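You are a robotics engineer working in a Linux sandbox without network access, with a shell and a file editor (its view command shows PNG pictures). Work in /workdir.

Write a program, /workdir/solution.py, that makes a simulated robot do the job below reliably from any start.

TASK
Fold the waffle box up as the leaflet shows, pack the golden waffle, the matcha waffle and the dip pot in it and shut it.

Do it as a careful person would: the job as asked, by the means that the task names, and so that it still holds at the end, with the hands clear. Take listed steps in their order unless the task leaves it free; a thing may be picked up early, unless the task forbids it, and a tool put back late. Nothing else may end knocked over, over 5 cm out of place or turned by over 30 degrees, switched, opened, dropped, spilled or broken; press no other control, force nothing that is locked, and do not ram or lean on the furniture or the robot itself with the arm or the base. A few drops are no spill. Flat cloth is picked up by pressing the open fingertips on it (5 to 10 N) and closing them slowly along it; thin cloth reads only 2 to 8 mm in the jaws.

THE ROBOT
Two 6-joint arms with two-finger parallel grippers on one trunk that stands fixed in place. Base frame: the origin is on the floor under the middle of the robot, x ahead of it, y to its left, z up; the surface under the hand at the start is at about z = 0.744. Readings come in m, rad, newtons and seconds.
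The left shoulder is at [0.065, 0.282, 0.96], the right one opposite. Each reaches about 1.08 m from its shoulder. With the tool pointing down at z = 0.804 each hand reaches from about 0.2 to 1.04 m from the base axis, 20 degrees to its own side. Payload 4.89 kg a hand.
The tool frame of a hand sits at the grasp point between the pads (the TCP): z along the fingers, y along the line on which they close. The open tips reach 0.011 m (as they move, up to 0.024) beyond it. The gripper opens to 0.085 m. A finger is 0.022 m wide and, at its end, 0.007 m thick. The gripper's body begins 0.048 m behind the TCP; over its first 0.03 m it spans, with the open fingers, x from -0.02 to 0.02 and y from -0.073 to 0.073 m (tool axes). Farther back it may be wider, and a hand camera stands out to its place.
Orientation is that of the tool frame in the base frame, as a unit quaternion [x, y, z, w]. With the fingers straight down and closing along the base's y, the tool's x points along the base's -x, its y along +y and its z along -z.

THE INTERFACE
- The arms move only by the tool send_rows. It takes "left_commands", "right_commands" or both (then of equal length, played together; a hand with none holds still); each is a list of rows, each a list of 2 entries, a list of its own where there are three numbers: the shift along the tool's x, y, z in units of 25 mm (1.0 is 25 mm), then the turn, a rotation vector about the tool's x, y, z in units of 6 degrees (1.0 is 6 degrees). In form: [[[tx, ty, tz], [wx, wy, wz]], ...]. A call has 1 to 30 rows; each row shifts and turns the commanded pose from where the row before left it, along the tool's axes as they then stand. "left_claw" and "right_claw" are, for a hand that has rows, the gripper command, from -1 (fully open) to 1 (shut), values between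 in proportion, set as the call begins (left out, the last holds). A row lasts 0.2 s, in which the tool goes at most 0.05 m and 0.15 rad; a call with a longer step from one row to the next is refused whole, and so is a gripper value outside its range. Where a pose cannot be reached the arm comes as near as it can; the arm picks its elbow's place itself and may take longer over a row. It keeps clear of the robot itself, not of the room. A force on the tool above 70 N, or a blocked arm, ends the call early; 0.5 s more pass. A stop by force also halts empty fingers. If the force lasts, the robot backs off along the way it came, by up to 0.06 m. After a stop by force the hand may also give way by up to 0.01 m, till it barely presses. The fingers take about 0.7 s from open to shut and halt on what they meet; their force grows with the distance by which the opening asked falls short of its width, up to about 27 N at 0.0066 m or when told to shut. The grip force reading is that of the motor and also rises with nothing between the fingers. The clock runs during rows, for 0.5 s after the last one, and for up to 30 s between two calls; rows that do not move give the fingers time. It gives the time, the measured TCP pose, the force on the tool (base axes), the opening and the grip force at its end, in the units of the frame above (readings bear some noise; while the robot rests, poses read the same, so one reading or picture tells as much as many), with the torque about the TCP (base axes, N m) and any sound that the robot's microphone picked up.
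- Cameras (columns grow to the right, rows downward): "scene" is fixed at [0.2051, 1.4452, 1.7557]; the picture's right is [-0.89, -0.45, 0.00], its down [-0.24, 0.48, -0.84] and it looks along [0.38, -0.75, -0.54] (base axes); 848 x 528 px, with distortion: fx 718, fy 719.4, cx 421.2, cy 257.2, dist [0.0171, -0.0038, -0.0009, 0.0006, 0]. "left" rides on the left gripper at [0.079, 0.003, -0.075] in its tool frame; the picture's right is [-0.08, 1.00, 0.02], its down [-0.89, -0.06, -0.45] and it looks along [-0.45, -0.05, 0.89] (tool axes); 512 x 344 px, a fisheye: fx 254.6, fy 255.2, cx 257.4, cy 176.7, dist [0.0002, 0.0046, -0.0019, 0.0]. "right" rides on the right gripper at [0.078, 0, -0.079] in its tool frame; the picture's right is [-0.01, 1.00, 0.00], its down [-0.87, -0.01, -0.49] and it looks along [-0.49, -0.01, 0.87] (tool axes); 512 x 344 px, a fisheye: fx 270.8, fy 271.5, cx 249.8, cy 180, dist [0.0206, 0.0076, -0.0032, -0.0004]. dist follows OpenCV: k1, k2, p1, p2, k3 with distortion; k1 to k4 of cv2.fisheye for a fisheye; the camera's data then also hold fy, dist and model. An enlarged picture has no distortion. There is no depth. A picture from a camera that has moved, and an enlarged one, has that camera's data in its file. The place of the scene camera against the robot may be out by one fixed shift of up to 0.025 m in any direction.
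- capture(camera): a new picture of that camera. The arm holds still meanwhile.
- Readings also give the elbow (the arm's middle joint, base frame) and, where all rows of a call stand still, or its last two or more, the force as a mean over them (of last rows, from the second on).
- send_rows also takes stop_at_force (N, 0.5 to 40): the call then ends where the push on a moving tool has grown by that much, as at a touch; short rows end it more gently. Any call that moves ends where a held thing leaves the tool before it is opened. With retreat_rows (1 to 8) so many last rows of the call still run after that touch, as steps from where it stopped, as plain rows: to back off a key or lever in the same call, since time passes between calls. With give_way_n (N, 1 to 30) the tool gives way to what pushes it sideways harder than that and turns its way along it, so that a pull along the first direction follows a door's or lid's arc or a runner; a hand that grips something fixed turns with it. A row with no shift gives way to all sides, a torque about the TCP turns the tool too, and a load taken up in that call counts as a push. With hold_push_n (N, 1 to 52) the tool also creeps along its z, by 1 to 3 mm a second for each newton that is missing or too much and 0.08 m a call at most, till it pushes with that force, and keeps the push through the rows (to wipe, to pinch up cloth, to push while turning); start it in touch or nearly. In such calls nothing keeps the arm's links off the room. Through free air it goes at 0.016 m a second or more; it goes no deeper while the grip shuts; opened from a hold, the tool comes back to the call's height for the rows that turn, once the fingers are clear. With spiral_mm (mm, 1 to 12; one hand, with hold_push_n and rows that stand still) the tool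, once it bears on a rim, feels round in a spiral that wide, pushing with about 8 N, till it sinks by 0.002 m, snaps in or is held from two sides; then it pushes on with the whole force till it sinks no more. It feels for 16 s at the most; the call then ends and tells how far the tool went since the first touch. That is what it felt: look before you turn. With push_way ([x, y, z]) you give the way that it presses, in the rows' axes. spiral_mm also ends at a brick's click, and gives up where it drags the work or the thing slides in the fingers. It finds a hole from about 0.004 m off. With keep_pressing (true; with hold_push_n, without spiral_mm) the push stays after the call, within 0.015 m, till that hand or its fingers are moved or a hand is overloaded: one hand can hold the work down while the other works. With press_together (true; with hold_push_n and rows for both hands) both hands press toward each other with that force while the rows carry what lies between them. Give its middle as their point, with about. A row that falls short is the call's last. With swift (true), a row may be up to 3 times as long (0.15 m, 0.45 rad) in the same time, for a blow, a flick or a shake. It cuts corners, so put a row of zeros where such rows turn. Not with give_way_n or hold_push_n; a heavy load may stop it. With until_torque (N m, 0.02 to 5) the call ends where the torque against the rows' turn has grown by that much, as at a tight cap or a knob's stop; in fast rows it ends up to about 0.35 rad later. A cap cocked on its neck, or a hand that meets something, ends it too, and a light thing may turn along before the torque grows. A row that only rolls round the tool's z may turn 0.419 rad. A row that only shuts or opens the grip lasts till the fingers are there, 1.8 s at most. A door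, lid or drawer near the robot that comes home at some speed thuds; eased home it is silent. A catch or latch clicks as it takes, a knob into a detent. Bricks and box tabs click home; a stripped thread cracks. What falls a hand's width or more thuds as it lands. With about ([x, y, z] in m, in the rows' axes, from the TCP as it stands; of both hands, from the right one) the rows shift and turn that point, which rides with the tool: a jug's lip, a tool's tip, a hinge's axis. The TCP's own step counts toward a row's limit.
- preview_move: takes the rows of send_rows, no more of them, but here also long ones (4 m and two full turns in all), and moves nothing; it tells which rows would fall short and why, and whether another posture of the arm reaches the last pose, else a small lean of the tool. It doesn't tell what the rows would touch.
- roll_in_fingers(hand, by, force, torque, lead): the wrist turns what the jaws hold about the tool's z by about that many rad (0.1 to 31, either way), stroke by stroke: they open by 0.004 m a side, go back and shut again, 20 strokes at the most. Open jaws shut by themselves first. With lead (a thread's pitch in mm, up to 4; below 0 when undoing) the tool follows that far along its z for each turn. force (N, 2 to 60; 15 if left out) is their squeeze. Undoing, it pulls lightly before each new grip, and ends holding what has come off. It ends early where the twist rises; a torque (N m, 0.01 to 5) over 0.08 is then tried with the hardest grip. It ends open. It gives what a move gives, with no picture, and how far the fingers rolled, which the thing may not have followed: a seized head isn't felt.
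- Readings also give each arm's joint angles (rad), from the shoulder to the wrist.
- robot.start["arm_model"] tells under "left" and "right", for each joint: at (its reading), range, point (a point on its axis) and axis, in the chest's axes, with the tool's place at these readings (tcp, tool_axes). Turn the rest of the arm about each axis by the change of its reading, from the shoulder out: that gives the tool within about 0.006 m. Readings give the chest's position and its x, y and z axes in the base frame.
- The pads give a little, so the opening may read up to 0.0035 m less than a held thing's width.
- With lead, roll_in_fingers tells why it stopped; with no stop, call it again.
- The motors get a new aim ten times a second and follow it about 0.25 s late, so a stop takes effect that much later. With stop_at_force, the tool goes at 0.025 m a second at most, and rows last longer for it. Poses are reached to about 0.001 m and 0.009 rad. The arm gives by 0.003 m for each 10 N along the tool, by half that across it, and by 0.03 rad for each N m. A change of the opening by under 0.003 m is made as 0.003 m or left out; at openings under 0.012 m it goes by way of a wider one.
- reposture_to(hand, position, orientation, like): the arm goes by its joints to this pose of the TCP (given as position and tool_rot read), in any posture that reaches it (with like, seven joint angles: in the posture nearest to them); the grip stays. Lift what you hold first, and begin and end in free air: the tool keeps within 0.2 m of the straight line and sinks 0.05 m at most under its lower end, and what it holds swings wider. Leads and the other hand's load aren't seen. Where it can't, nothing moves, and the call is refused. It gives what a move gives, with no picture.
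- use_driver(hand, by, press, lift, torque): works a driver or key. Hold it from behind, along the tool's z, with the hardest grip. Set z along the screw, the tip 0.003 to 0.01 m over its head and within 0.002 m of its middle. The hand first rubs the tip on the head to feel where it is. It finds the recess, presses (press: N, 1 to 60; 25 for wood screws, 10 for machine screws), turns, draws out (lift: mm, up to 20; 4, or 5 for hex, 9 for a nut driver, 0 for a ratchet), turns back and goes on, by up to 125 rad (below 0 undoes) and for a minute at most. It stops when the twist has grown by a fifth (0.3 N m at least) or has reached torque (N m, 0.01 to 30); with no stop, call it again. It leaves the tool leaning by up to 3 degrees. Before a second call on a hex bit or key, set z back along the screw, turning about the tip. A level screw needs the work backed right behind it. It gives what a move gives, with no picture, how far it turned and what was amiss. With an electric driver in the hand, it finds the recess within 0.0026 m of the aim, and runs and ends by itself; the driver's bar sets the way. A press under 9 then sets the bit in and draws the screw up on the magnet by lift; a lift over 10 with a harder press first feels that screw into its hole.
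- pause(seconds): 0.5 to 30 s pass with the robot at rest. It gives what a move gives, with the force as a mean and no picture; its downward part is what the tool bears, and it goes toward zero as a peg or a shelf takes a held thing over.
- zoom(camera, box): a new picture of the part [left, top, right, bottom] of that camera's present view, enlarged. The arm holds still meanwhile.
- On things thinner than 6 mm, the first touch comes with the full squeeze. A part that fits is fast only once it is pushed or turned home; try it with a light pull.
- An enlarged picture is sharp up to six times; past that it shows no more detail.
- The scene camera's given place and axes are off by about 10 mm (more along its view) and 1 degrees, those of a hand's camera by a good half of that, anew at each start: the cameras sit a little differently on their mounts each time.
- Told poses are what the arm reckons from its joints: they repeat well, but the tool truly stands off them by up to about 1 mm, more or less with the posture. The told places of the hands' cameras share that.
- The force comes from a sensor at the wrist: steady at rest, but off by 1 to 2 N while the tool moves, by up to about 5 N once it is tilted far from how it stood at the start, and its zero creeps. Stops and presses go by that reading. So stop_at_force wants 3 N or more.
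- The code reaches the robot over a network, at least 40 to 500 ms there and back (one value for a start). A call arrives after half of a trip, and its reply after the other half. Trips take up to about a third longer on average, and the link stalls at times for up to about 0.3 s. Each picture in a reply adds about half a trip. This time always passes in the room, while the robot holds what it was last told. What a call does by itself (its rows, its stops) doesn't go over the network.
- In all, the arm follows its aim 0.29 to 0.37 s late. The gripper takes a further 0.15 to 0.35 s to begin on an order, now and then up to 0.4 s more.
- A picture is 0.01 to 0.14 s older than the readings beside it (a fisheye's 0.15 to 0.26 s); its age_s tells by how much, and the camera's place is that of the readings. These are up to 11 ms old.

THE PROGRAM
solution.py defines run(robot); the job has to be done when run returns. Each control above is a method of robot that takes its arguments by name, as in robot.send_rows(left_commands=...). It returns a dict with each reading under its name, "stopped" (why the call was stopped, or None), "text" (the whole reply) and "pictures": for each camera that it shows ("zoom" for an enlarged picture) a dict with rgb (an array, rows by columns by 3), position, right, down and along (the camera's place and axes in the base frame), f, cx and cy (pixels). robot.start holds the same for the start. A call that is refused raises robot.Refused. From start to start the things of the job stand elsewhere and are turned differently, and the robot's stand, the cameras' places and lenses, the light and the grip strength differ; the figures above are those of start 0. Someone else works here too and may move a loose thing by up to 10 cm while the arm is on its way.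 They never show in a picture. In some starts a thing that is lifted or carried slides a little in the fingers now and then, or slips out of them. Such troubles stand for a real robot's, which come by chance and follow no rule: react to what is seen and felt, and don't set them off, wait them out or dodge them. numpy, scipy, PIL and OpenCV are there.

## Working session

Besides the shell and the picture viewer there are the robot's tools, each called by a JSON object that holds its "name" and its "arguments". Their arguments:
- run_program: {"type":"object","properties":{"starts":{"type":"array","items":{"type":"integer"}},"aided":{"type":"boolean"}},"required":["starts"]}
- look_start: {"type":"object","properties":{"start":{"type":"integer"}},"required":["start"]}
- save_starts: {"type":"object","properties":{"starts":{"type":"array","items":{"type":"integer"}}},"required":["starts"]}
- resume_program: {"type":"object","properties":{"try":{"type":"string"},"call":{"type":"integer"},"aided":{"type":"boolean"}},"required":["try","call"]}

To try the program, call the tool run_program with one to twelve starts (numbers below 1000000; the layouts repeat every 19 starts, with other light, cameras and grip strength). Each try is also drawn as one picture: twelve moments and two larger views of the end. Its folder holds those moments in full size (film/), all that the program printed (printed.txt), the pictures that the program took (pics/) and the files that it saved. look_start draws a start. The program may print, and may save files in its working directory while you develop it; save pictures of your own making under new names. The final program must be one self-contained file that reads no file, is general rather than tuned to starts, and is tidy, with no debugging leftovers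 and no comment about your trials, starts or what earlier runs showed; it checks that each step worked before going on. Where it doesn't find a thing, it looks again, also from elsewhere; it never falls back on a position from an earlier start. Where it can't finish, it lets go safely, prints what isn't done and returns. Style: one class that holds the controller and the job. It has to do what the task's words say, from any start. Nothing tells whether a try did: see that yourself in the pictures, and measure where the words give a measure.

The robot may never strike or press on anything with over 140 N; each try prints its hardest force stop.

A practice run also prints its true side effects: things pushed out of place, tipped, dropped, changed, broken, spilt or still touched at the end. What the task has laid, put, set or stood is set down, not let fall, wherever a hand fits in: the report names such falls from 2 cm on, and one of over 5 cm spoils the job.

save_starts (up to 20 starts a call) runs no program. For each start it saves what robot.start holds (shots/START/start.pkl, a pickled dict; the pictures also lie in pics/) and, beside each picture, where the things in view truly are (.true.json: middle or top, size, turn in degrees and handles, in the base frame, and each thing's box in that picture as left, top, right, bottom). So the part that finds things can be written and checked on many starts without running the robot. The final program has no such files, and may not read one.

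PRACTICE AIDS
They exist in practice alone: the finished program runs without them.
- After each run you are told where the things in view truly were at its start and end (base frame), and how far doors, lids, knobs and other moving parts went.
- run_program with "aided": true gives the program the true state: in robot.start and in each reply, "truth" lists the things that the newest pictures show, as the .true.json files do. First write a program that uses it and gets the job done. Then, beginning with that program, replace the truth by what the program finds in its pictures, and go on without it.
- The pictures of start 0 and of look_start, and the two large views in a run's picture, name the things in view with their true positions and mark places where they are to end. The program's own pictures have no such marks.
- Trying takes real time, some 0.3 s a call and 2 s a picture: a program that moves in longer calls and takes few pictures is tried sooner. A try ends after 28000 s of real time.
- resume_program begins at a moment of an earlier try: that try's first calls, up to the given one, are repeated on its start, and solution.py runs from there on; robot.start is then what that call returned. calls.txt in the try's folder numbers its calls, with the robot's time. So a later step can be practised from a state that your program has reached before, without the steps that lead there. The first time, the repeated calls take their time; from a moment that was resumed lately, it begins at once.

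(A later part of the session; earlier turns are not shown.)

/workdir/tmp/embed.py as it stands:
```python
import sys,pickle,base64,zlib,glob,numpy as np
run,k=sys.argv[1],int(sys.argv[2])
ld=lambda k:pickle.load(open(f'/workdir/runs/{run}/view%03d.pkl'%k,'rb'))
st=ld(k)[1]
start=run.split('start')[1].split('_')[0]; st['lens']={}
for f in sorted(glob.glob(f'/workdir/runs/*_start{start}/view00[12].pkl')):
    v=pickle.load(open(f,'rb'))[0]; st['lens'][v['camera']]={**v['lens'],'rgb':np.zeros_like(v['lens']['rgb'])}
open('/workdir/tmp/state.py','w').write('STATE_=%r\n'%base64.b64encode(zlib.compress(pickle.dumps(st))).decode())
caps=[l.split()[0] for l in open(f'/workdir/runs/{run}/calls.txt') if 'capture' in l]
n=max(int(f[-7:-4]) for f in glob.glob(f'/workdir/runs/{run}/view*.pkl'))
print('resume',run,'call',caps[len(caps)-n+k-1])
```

```bash
cd /workdir && ls && wc -l src/*.py && cat last.sh seg.sh build.sh resume.sh
```

```text
__pycache__
build.sh
dev
dry.py
dry.sh
last.sh
pics
resume.sh
runs
seg.sh
sheet.py
shots
solution.py
src
start0
tmp
   321 src/a_model.py
   197 src/b_motion.py
   445 src/c_vision.py
   193 src/d_plan.py
    74 src/dbg.py
   183 src/e_fold.py
   323 src/f_pack.py
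    61 src/g_run.py
  1797 total
#!/bin/bash
# usage: last.sh [grep-pattern] [run prefix]
cd /workdir; n=${2:-$(ls runs | sort -V | tail -1 | cut -d_ -f1)_}
for d in $(ls -d runs/${n}* | sort -V); do echo "== $d"; grep -v '^[0-9]* view ' $d/log.txt | grep -E "${1:-.}" | sed 's/  */ /g; s/\[ /[/g; s/ \]/]/g' | cut -c1-220; done
#!/bin/bash
# usage: seg.sh run t0 t1
awk -v a=$2 -v b=$3 '$1>=a && $1<=b' /workdir/runs/$1/log.txt | grep -v '^[0-9]* view ' | sed 's/  */ /g; s/\[ /[/g; s/ \]/]/g' | cut -c1-200
#!/bin/bash
cd /workdir
if [ "$1" = final ]; then cat src/[a-z]_*.py | grep -v '#dbg$' > solution.py
else cat src/[a-z]_*.py src/dbg.py "$@" > solution.py; fi
python3 -m py_compile solution.py
#!/bin/bash
# usage: resume.sh run view dev/file.py ; prints the call to resume from
cd /workdir; python3 tmp/embed.py $1 $2 && ./build.sh tmp/state.py "${@:3}"
```

```bash
cd /workdir && cat src/a_model.py src/b_motion.py
```

```text
"""Fold a card waffle box, pack two waffles and a dip pot in it and shut it.

Lengths are in mm, angles in degrees and forces in N. Poses are 4 x 4 matrices. A place is
(x, y, z, yaw). The box frame has its origin on the table under the middle of the box's floor,
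with y toward the lid and z up.
"""
from contextlib import suppress
from itertools import product
from types import SimpleNamespace

import cv2
import numpy as np
from numpy.linalg import inv, norm
from scipy.optimize import least_squares
from scipy.spatial.transform import Rotation

X, Y, Z = np.eye(3)
DOWN = np.diag([-1.0, 1.0, -1.0])
HANDS = ('left', 'right')
OTHER = {'left': 'right', 'right': 'left'}
MIRROR = {'left': np.array([1.0, -1.0, 1.0]), 'right': np.ones(3)}
ARM_BASE = np.array([60.0, -420.0, 960.0])  # of the right arm; the left one is its mirror image
TIP = np.array([0.0, 0.0, 24.2])  # middle of the shut fingertips, in the tool frame
OPEN = 85.0
TABLE_GUESS = 744.0
REST_HEIGHT = 1160.0  # a hand at this height is above the leaflet and the counter
LEAFLET_WIDTH, LEAFLET_LENGTH, LEAFLET_SLOPE = 420.0, 304.0, 60.0
FOODS = ('golden waffle', 'matcha waffle', 'dip pot')
POT_HEIGHT, WAFFLE_HEIGHT = 24.0, 21.0
RIM_HEIGHTS = dict(zip(FOODS, (8.0, 8.0, POT_HEIGHT)))  # where each food is widest
PACKING_SPAN = 80.0  # the lid's wings come down this far to either side of the box's middle
FRONT, BACK = ('front wall', 'wall top', 'inner wall'), ('back wall', 'lid', 'flap')
# Where a finger may hold the box down, and how hard.
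ON_FLOOR = SimpleNamespace(spots=np.array([*product((-25, 0, 25), (-35, 0, 35), (3,))]), force=50)
ON_LID = SimpleNamespace(spots=np.array([*product((-25, 0, 25), (175, 200, 220), (3,))]), force=50)
ON_WALL = SimpleNamespace(spots=np.array([*product((-50, 0, 50), (-72.5,), (56.5,))]), force=10)
GRIPS = np.array([*product(range(0, 51, 10), (0, -8, 8), (0, 180))])  # lean, cant and roll of a hand on a food
FLAT_FOCUS, FLAT_MIDDLE = 200, np.array([300, 200])  # pixels, of a hand's view without distortion


def cos(angle):
    return np.cos(np.radians(angle))


def sin(angle):
    return np.sin(np.radians(angle))


def vec(*values):
    return np.array(values, float)


def unit(v):
    return v / norm(v, axis=-1, keepdims=True)


def heading(v):
    return np.degrees(np.arctan2(v[..., 1], v[..., 0]))


def wrap(angle, period=360):
    return (angle + period / 2) % period - period / 2


def turn(axis, angle):
    return cv2.Rodrigues(axis * (np.radians(angle) / norm(axis)))[0]


def rigid(position, rotation=np.eye(3)):
    pose = np.eye(4)
    pose[:3, :3], pose[:3, 3] = rotation, position
    return pose


def level(place):
    return rigid(place[:3], turn(Z, place[3]))


def apply(pose, points):
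    return points @ pose[:3, :3].T + pose[:3, 3]


def tool(point, rotation, spot=TIP):
    """The tool pose that puts this spot of the tool at the point."""
    return rigid(point - rotation @ spot, rotation)


def tip_length(width):
    """How far the fingertips reach beyond the TCP at this opening."""
    return np.sqrt(57.5 ** 2 - (width / 2 - 5.7) ** 2) - 33


def fingertip(point, normal, rotation):
    """The pose in which the shut fingers just touch a face with this normal, over the point."""
    return tool(point + normal * (abs(normal @ rotation[:, :2]) @ (11, 7)), rotation)


def working_spot(way, width):
    """The lowest point of the shut fingers' middle, or of the outer pad when they are open."""
    return np.r_[np.clip(-20 * way.grip[2, :2], -1, 1) * (11, 7), tip_length(width)] + way.grip[0] * width / 2


def stroke(way, rows, width=0):
    """Tool poses for rows of (distance outside a crease, height, outward tilt of the hand)."""
    return [way.frame @ tool(vec(out, 0, up), turn(Y, tilt) @ way.grip, working_spot(way, width))
            for out, up, tilt in rows]


def chain(*links):
    """(distance outside a crease, height) at the end of links of (length, angle) from it."""
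    return sum((length * vec(cos(angle), sin(angle)) for length, angle in links), vec(0, 1.5))


def scooping(lengths, bends):
    """Stroke rows that keep a fingertip under the end of a chain of panels as it bends through these angles."""
    steps = np.cumsum(np.concatenate([np.linspace(a, b, 7) for a, b in zip(bends, bends[1:])]), axis=1)
    return [(*chain(*zip(lengths, angles), (1.5, angles[-1] - 90)), 55) for angles in steps]


def blank_panels():
    """Each panel's parent and its outline on the flat blank; the first edge is its crease.

    The floor and the back wall both take their angles from the table, about the crease between them.
    From a floor that is tipped up, the back wall may slope down to a lid that lies flat.
    """
    def both(*half):
        return [(-half[0][0], half[0][1]), *half, *[(-x, y) for x, y in half[:0:-1]]]

    panels = {
        'floor': (None, both((91.5, 76.5), (91.5, -76.5))),
        'front wall': ('floor', both((92.6, -76.5), (92.6, -129.6))),
        'wall top': ('front wall', both((92.6, -129.6), (92.6, -136.3))),
        'inner wall': ('wall top', both((88.5, -136.3), (85.5, -187.7), (67, -187.7), (65, -190.8),
                                        (36, -190.8), (34, -187.7))),
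        'back wall': (None, both((91, 76.5), (91, 129.7))),
        'lid': ('back wall', both((86.8, 129.7), (86.8, 272.6))),
        'flap': ('lid', both((81.3, 272.6), (69.8, 316.5))),
    }
    side = [(91.5, -73.3), (91.5, 73.3), (143.5, 73.3), (143.5, -73.3)]
    ear = [(94.2, 73.3), (142, 73.3), (142, 113.5), (132.2, 133.2), (94.2, 133.2)]
    wing = [(86.8, 265.3), (86.8, 136), (95, 137.5), (104.3, 143.2), (113, 152.8), (122, 166.5),
            (130.8, 184.5), (130.8, 248)]
    for word, sx in (('left', -1), ('right', 1)):
        panels[word + ' side'] = ('floor', side * vec(sx, 1))
        panels[word + ' front ear'] = (word + ' side', ear * vec(sx, -1))
        panels[word + ' back ear'] = (word + ' side', ear * vec(sx, 1))
        panels[word + ' wing'] = ('lid', wing * vec(sx, 1))
    made = {}
    for name, (parent, outline) in panels.items():
        corners = np.c_[outline, np.full(len(outline), 1.5)]
        out = unit(np.cross(corners[1] - corners[0], Z))
        sense = np.sign((corners.mean(0) - corners[0]) @ out)
        rim, normals = [], []
        for a, b in zip(corners, np.roll(corners, -1, 0)):
            count = int(norm(b - a) / 4.5)
            rim += [a + (b - a) * (k + 0.5) / count for k in range(count)]
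            normals += [-sense * unit(np.cross(b - a, Z))] * count
        mask = cv2.fillPoly(np.zeros((700, 700), np.uint8), [np.int32(corners[:, :2] + 350.5)], 1)
        made[name] = SimpleNamespace(parent=parent, corners=corners, hinge=corners[:2].mean(0),
                                     out=sense * out, axis=sense * np.cross(out, Z), rim=np.array(rim),
                                     normals=np.array(normals), mask=mask > 0)
    for panel in made.values():
        panel.cut = np.all([norm(panel.rim - a, axis=1) + norm(panel.rim - b, axis=1) > norm(a - b) + 1e-6
                            for a, b, *_ in (other.corners for other in made.values())], 0)
    return made


PANELS = blank_panels()
HOLDS = [tool(0, turn(Z, bearing) @ turn(Y, tilt) @ turn(Z, roll) @ DOWN, TIP - 11 * cos(roll) * X)
         for bearing, tilt, roll in product(range(0, 360, 30), (20, 30, 40, 50), (0, 180))]


def panel_poses(box, angles):
    """What takes each panel from the flat blank to where it is at these fold angles."""
    sag = min(0, max(angles.get('back wall', 0), -angles.get('floor', 0)))
    poses = {None: box @ rigid(-53.2 * sin(sag) * Z)}
    for name, panel in PANELS.items():
        rotation = turn(panel.axis, angles.get(name, 0) - sag * (name == 'lid'))
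        poses[name] = poses[panel.parent] @ tool(panel.hinge, rotation, panel.hinge)
    del poses[None]
    return poses


def wrist_axes(position, z):
    """Wrist centre, outward and sideways axes of the arm's plane, and the last link's axis."""
    wrist = position - 242 * z
    v = wrist - ARM_BASE
    pan = heading(v) - np.degrees(np.arcsin(134 / np.maximum(norm(v[:, :2], axis=1), 135)))
    out = np.c_[cos(pan), sin(pan), 0 * pan]
    side = np.cross(Z, out)
    return wrist, out, side, unit(np.cross(z, side))


def stances(hand, poses):
    """Poses as (position, direction of the fingers, roll of the last joint)."""
    x, z, position = (poses[:, :3, k] * MIRROR[hand] for k in (0, 2, 3))
    back = -wrist_axes(position, z)[3]
    roll = np.degrees(np.arctan2((np.cross(back, x) * z).sum(1), (back * x).sum(1)))
    return np.c_[poses[:, :3, 3], poses[:, :3, 2], roll]


def stance_poses(hand, rows):
    z, roll = unit(rows[:, 3:6]) * MIRROR[hand], rows[:, 6:]
    back = -wrist_axes(rows[:, :3] * MIRROR[hand], z)[3]
    x, z = (back * cos(roll) + np.cross(z, back) * sin(roll)) * MIRROR[hand], z * MIRROR[hand]
    poses = np.tile(np.eye(4), (len(rows), 1, 1))
    poses[:, :3] = np.stack([x, np.cross(z, x), z, rows[:, :3]], 2)
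    return poses


def arm_shape(hand, poses, width, load=()):
    """Balls round the arm at each pose (the fingers' first), and what it has to spare in reach."""
    poses = np.reshape(poses, (-1, 4, 4))
    z, position = (poses[:, :3, k] * MIRROR[hand] for k in (2, 3))
    wrist, out, side, link = wrist_axes(position, z)
    knuckle = wrist - 100 * link
    cuff = knuckle - 127 * side
    far, high = ((cuff - ARM_BASE) * out).sum(1), cuff[:, 2] - ARM_BASE[2]
    span = np.hypot(far, high)
    rise = np.arctan2(high, far) + np.arccos(np.clip((26961 + span ** 2) / (850 * span), -1, 1))
    elbow = ARM_BASE + 425 * (np.cos(rise)[:, None] * out + np.sin(rise)[:, None] * Z) + 7 * side
    tip, half = tip_length(width), width / 2
    gripper = [((0, s * (half + 4), tip - 8), (0, s * (half + 12), tip - 36), 12, 3) for s in (-1, 1)]
    gripper += [((0, s * (half + 17), tip - 53), (0, s * (47 + half / 4), tip - 90), 17, 3) for s in (-1, 1)]
    gripper += [((0, -17, -80), (0, 17, -80), 29, 2), ((-40, 0, -112), (-40, 0, -95), 21, 2),
                ((0, 0, -112), (0, 0, -130), 40, 2), ((55, 0, -112), (82, 0, -99), 20, 2), *load]
    arm = [(position - 155 * z, wrist - 28 * z, 42, 5), (wrist + 10 * link, knuckle - 28 * link, 43, 5),
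           (knuckle, cuff - 35 * side, 43, 6), (cuff, elbow, 43, 11), (elbow, elbow + 160 * side, 70, 3),
           (elbow + 131 * side, ARM_BASE + 150 * side, 60, 8)]
    local = np.concatenate([np.linspace(a, b, n) for a, b, _, n in gripper])
    centres = [local @ poses[:, :3, :3].transpose(0, 2, 1) + poses[:, None, :3, 3]]
    centres += [np.linspace(a, b, n, axis=1) * MIRROR[hand] for a, b, _, n in arm]
    radii = np.concatenate([[radius] * n for _, _, radius, n in gripper + arm])
    spare = np.minimum(np.minimum(810 - span, span - 200), 2 * (172 - abs(stances(hand, poses)[:, 6])))
    return SimpleNamespace(centres=np.concatenate(centres, 1), radii=radii, spare=spare)


def arm_gaps(shape, other):
    """The least distance from each pose of one arm to any pose of the other."""
    a, b = shape.centres, other.centres.reshape(-1, 3)
    squares = (a * a).sum(2)[..., None] + (b * b).sum(1) - 2 * a @ b.T
    gaps = np.sqrt(np.maximum(squares, 0)) - np.tile(other.radii, len(other.centres))
    return (gaps.min(2) - shape.radii).min(1)


def block_gaps(points, blocks):
    """The distance of each point from the nearest block, given as (pose, half sizes)."""
    gaps = np.full(points.shape[:-1], 1e3)
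    for pose, half in blocks:
        beyond = abs((points - pose[:3, 3]) @ pose[:3, :3]) - half
        gaps = np.minimum(gaps, norm(np.maximum(beyond, 0), axis=-1) + np.minimum(beyond.max(-1), 0))
    return gaps


def project(lens, eye, points):
    """Pixels of points, for a camera with this lens at the pose eye."""
    x, y, z = np.moveaxis((points - eye[:3, 3]) @ eye[:3, :3], -1, 0)
    k = lens.get('dist')
    if lens.get('model') == 'fisheye':
        radius = np.hypot(x, y) + 1e-9
        theta = np.minimum(np.arctan2(radius, z), 1.4)
        scale = theta * np.polyval([k[3], k[2], k[1], k[0], 1], theta ** 2) / radius
        u, v = x * scale, y * scale
    else:
        u, v = (np.clip(c / np.maximum(z, 1), -1.5, 1.5) for c in (x, y))
        if k is not None:
            r2 = u * u + v * v
            scale = np.polyval([k[4], k[1], k[0], 1], r2)
            u, v = (u * scale + 2 * k[2] * u * v + k[3] * (r2 + 2 * u * u),
                    v * scale + 2 * k[3] * u * v + k[2] * (r2 + 2 * v * v))
    return np.stack([lens['f'] * u + lens['cx'], lens.get('fy', lens['f']) * v + lens['cy']], -1)


def flat_pixels(points):
    """Pixels without distortion of points in a camera's frame."""
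    return FLAT_FOCUS * points[:, :2] / np.maximum(points[:, 2:], 10) + FLAT_MIDDLE


def sample(image, pixels):
    """The image's values between its pixels."""
    grid = np.float32(pixels).reshape(-1, pixels.shape[-2], 2)
    values = cv2.remap(image, grid, None, cv2.INTER_LINEAR, borderMode=cv2.BORDER_REPLICATE)
    return values.reshape(pixels.shape[:-1] + image.shape[2:])


class WaffleBoxJob:
    """The controller and the job. A step that goes wrong raises RuntimeError."""

    def __init__(self, robot):
        self.robot = robot
        self.reply = robot.start
        self.aim = {hand: self.pose(hand) for hand in HANDS}
        self.grip = {hand: self.width(hand) for hand in HANDS}
        self.tare = {hand: np.zeros(3) for hand in HANDS}
        self.lens, self.mount = {}, {}
        self.trim = {camera: np.eye(4) for camera in HANDS + ('scene',)}
        self.place = vec(0, 0, TABLE_GUESS, 0)
        self.angles = dict.fromkeys(PANELS, 0)
        self.corner = None  # the table's front right corner, with x into the table
        self.leaflet = None  # the middle of the leaflet's lower edge, with x to its back
        self.foods = {}  # those on the table, with their places in the base frame
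        self.packed = {}  # those in the box, with their places in its frame
        self.clicks = 0  # how many tabs were heard to go home
        self.carried = None  # the size of the food in the moving hand, and its pose in the tool frame
        self.subject = None  # what the present step works on
        self.retries = 0  # how often the present step has gone wrong
        self.holder = None  # the hand that holds the box down, and the spots that it stands among

    @property
    def box(self):
        return level(self.place)

    @property
    def far(self):
        """1 if the box's x axis points away from the robot, with the lid on the left; else -1."""
        return np.sign(self.box[:2, 0] @ self.place[:2])

    @property
    def near(self):
        """Which side of the box is nearer to the robot."""
        return 'left' if self.far > 0 else 'right'
    # ------------------------------------------------------------------ moving

    def pose(self, hand):
        rotation = Rotation.from_quat(self.reply[hand + '_tool_rot']).as_matrix()
        return rigid(1000 * np.array(self.reply[hand + '_position']), rotation)

    def width(self, hand):
        return 1000 * self.reply[hand + '_gripper_width']

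    def force(self, hand):
        """The force on the tool since it was last in free air, in the box's axes."""
        return (self.reply[hand + '_ft_force'] - self.tare[hand]) @ self.box[:3, :3]

    def spot(self, hand, spot=TIP):
        """Where a spot of the tool is, in the box frame."""
        return apply(inv(self.box) @ self.pose(hand), spot)

    def move(self, paths, step=40, grip=None, wait=1, **options):
        """Take the hands together through their lists of poses. Returns why they stopped, if so."""
        self.grip.update(grip or {})
        tracks = {hand: [self.aim[hand]] for hand in paths}
        for goals in zip(*paths.values()):
            legs = [inv(track[-1]) @ goal for track, goal in zip(tracks.values(), goals)]
            legs = [(leg[:3, 3], Rotation.from_matrix(leg[:3, :3]).as_rotvec()) for leg in legs]
            count = 1 + int(max(max(norm(shift) / step, norm(spin) / 0.14) for shift, spin in legs))
            for track, (shift, spin) in zip(tracks.values(), legs):
                track += [track[-1] @ rigid(shift * t, Rotation.from_rotvec(spin * t).as_matrix())
                          for t in np.arange(1, count + 1) / count]
        for track in tracks.values():
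            track += track[-1:] * wait
        for first in range(0, len(track) - 1, 30):
            call = dict(options)
            for hand in tracks:
                part = tracks[hand][first:first + 31]
                rows = [inv(a) @ b for a, b in zip(part, part[1:])]
                call[hand + '_commands'] = [
                    [np.round(row[:3, 3] / 25, 7).tolist(),
                     np.round(Rotation.from_matrix(row[:3, :3]).as_rotvec(degrees=True) / 6, 7).tolist()]
                    for row in rows]
                if first == 0 and hand in (grip or {}):
                    call[hand + '_claw'] = float(np.clip(1 - 2 * grip[hand] / OPEN, -1, 1))
            try:
                self.reply = self.robot.send_rows(**call)
            except self.robot.Refused as refusal:
                return str(refusal)
            self.clicks += self.reply['text'].partition('heard:')[2].partition('\n')[0].count('click')
            self.heard_log()  #dbg
            stopped = self.reply['stopped'] or ('out of reach' if 'short by' in self.reply['text'] else None)
            for hand in tracks:
                self.aim[hand] = self.pose(hand) if stopped else tracks[hand][first:first + 31][-1]
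            if stopped:
                self.keep_holding(paths)
                if 'left the tool' not in stopped:
                    return stopped
                done = first + np.argmin([norm(pose - self.aim[hand]) for pose in track[first:first + 31]])
                return self.move({hand: track[done:] for hand, track in tracks.items()}, step, grip, 0, **options)
        return None

    def keep_holding(self, moving):
        """A stop also ends the push of the hand that holds the box down; take that up again."""
        if self.holder and self.holder.hand not in moving:
            hand = self.holder.hand
            if self.force(hand)[2] < self.holder.hold.force / 2:
                goal, self.aim[hand] = self.aim[hand], self.pose(hand)
                self.move({hand: [goal]}, step=4)

    def run_path(self, hand, path, width=None, **options):
        """Take one hand through poses in the box frame."""
        grip = None if width is None else {hand: width}
        stopped = self.move({hand: [self.box @ pose for pose in path]}, grip=grip, **options)
        if stopped:
            raise RuntimeError(f'the {hand} arm stopped: {stopped}')

    def nudge(self, hand, shift, **options):
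        self.run_path(hand, [rigid(shift) @ inv(self.box) @ self.aim[hand]], **options)

    def set_grip(self, hand, width):
        self.move({hand: [self.aim[hand]]}, grip={hand: width}, wait=2 if abs(width - self.grip[hand]) < 30 else 4)

    def pause(self, seconds):
        self.reply = self.robot.pause(seconds=seconds)

    def leaflet_sheet(self):
        """The pose of the leaflet's middle, with x up the sheet and z out of its face."""
        return level(self.leaflet) @ rigid(0, turn(Y, -LEAFLET_SLOPE)) @ rigid(X * LEAFLET_LENGTH / 2)

    def room_blocks(self):
        """Table, leaflet, counter and its shelf; until these are found, all as low as the leaflet."""
        if self.leaflet is None:
            return [(rigid((1300, 0, self.place[2])), vec(1000, 3000, LEAFLET_LENGTH * sin(LEAFLET_SLOPE)))]
        return [(rigid((0, 0, self.place[2] - 500)), vec(3000, 3000, 500)),
                (self.leaflet_sheet(), vec(LEAFLET_LENGTH, LEAFLET_WIDTH, 0) / 2 + 6),
                (level(self.corner) @ rigid((0, -500, 0)), vec(3000, 500, 370)),
                (level(self.corner) @ rigid((0, -500, 350)), vec(3000, 612, 28))]

    def card_blocks(self, **changes):
        poses = panel_poses(self.box, {**self.angles, **changes})
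        return [(poses[name] @ rigid((panel.corners.min(0) + panel.corners.max(0)) / 2),
                 np.ptp(panel.corners, axis=0) / 2 + 1.5 * Z) for name, panel in PANELS.items()]

    def food_blocks(self):
        """The foods, but for the one that is being worked on."""
        return [(frame @ level(food.place) @ rigid(Z * food.size[2] / 2), food.size / 2)
                for frame, foods in ((np.eye(4), self.foods), (self.box, self.packed))
                for name, food in foods.items() if name != self.subject]

    def shape(self, hand):
        return arm_shape(hand, self.pose(hand), self.width(hand))

    @staticmethod
    def clearance(shape, blocks, other=None, skip=0):
        """Room to spare at each pose of an arm, not counting its first balls (skip)."""
        gaps = (block_gaps(shape.centres[:, skip:], blocks) - shape.radii[skip:]).min(1)
        if other is not None:
            gaps = np.minimum(gaps, 0.6 * arm_gaps(shape, other))
        return np.minimum(gaps, shape.spare)

    def route(self, hand, goal, width):
        """Poses on a free way to the goal, with any food kept level, and the most by which they lack clearance."""
        start, end, rest = stances(hand, np.array([self.aim[hand], goal, self.rest_pose(hand)]))
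        blocks = self.room_blocks() + self.card_blocks() + self.food_blocks()
        other = self.shape(OTHER[hand])
        random = np.random.default_rng(0)

        def raised(stance, height):
            return np.r_[stance[:2], max(stance[2], self.place[2] + height), stance[3:]]

        def ways():
            for height in (0, 120, 180, 250, 320):
                yield start, raised(start, height), raised(end, height), end
                for aside, share in product((0, 50, 100, 150) if self.carried else (), (0.75, 0.5, 0.25)):
                    via = start + share * (end - start) + np.r_[turn(Z, self.corner[3]) @ X * aside, 0, 0, 0, 0]
                    yield start, raised(via, height), raised(end, height), end
            for _ in range(120):
                via = random.dirichlet((1, 1, 1)) @ np.array([start, end, rest])
                via += random.normal(size=7) * (60, 60, 40, 0.25, 0.25, 0, 30)
                heights = random.uniform(60, 280, 3)
                yield start, raised(start, heights[0]), raised(via, heights[1]), raised(end, heights[2]), end

        best = None
        for way in ways():
            rows = [start]
            for a, b in zip(way, way[1:]):
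                steps = norm(b[:3] - a[:3]) / 38, norm(b[3:6] - a[3:6]) / 0.12, abs(b[6] - a[6]) / 7
                if max(steps) > 0:
                    rows += [*np.linspace(a, b, int(max(steps)) + 2)[1:], b]
            poses, load = stance_poses(hand, np.array(rows)), []
            if self.carried:
                held, half = self.carried.pose, np.ptp(self.carried.size[:2]) / 2
                load = [(*apply(held, vec((-half, 0, 12), (half, 0, 12))), 30, 3)]
                poses[:, :3, :3] = [turn(Z, yaw) @ held[:3, :3].T for yaw in heading((poses @ held)[:, :3, 0])]
            gaps = self.clearance(arm_shape(hand, poses, width, load), blocks, other)
            count = np.arange(len(gaps))
            wanted = np.minimum(15, np.minimum(gaps[0] + 2 * count, gaps[-1] + 2 * count[::-1]))
            lack = (wanted - gaps).max()
            if self.carried and apply(inv(level(self.corner)), poses[:, :3, 3])[:, 0].min() < 25:
                lack = max(lack, 0) + 5
            if best is None or lack < best[1]:
                best = poses, lack
            if lack < 2:
                break
        return best

    def travel(self, hand, goal, width=None):
        """Go through free air to a pose in the base frame."""
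        width = self.grip[hand] if width is None else width
        if width < self.grip[hand]:
            self.set_grip(hand, width)
        poses, lack = self.route(hand, goal, width)
        self.note('travel', hand, len(poses), 'lack %.1f' % lack) if lack > 2 else 0  #dbg
        if lack > 11:
            raise RuntimeError(f'the {hand} arm has no free way')
        stopped = self.move({hand: poses}, grip={hand: width}, wait=2)
        if stopped:
            raise RuntimeError(f'the {hand} arm stopped: {stopped}')
        miss = self.pose(hand) - goal
        if norm(miss[:3, 3]) > 1.5 or norm(miss[:3, :3]) > 0.018:
            self.note('resync', hand, miss[:3, 3], '%.3f' % norm(miss[:3, :3]))  #dbg
            self.aim[hand] = self.pose(hand)
            self.move({hand: [goal]}, wait=2)
        self.tare[hand] = np.array(self.reply[hand + '_ft_force'])

    def rest_pose(self, hand):
        """A pose near the arm's base, swung as far from the box as the room allows."""
        base = ARM_BASE * MIRROR[hand]
        poses = []
        for swing in range(50 if hand == 'left' or self.corner is not None else 0, -30, -10):
            rotation = turn(Z, heading(self.place[:3] - base) - swing * MIRROR[hand][1])
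            poses.append(rigid(base + rotation @ vec(420, 0, REST_HEIGHT - base[2]), rotation @ DOWN))
        gaps = self.clearance(arm_shape(hand, poses, OPEN), self.room_blocks())
        return poses[np.argmax(np.minimum(gaps, 60))]

    def park(self, hand):
        goal = self.rest_pose(hand)
        if norm(self.aim[hand][:3, 3] - goal[:3, 3]) > 30:
            self.travel(hand, goal)
```

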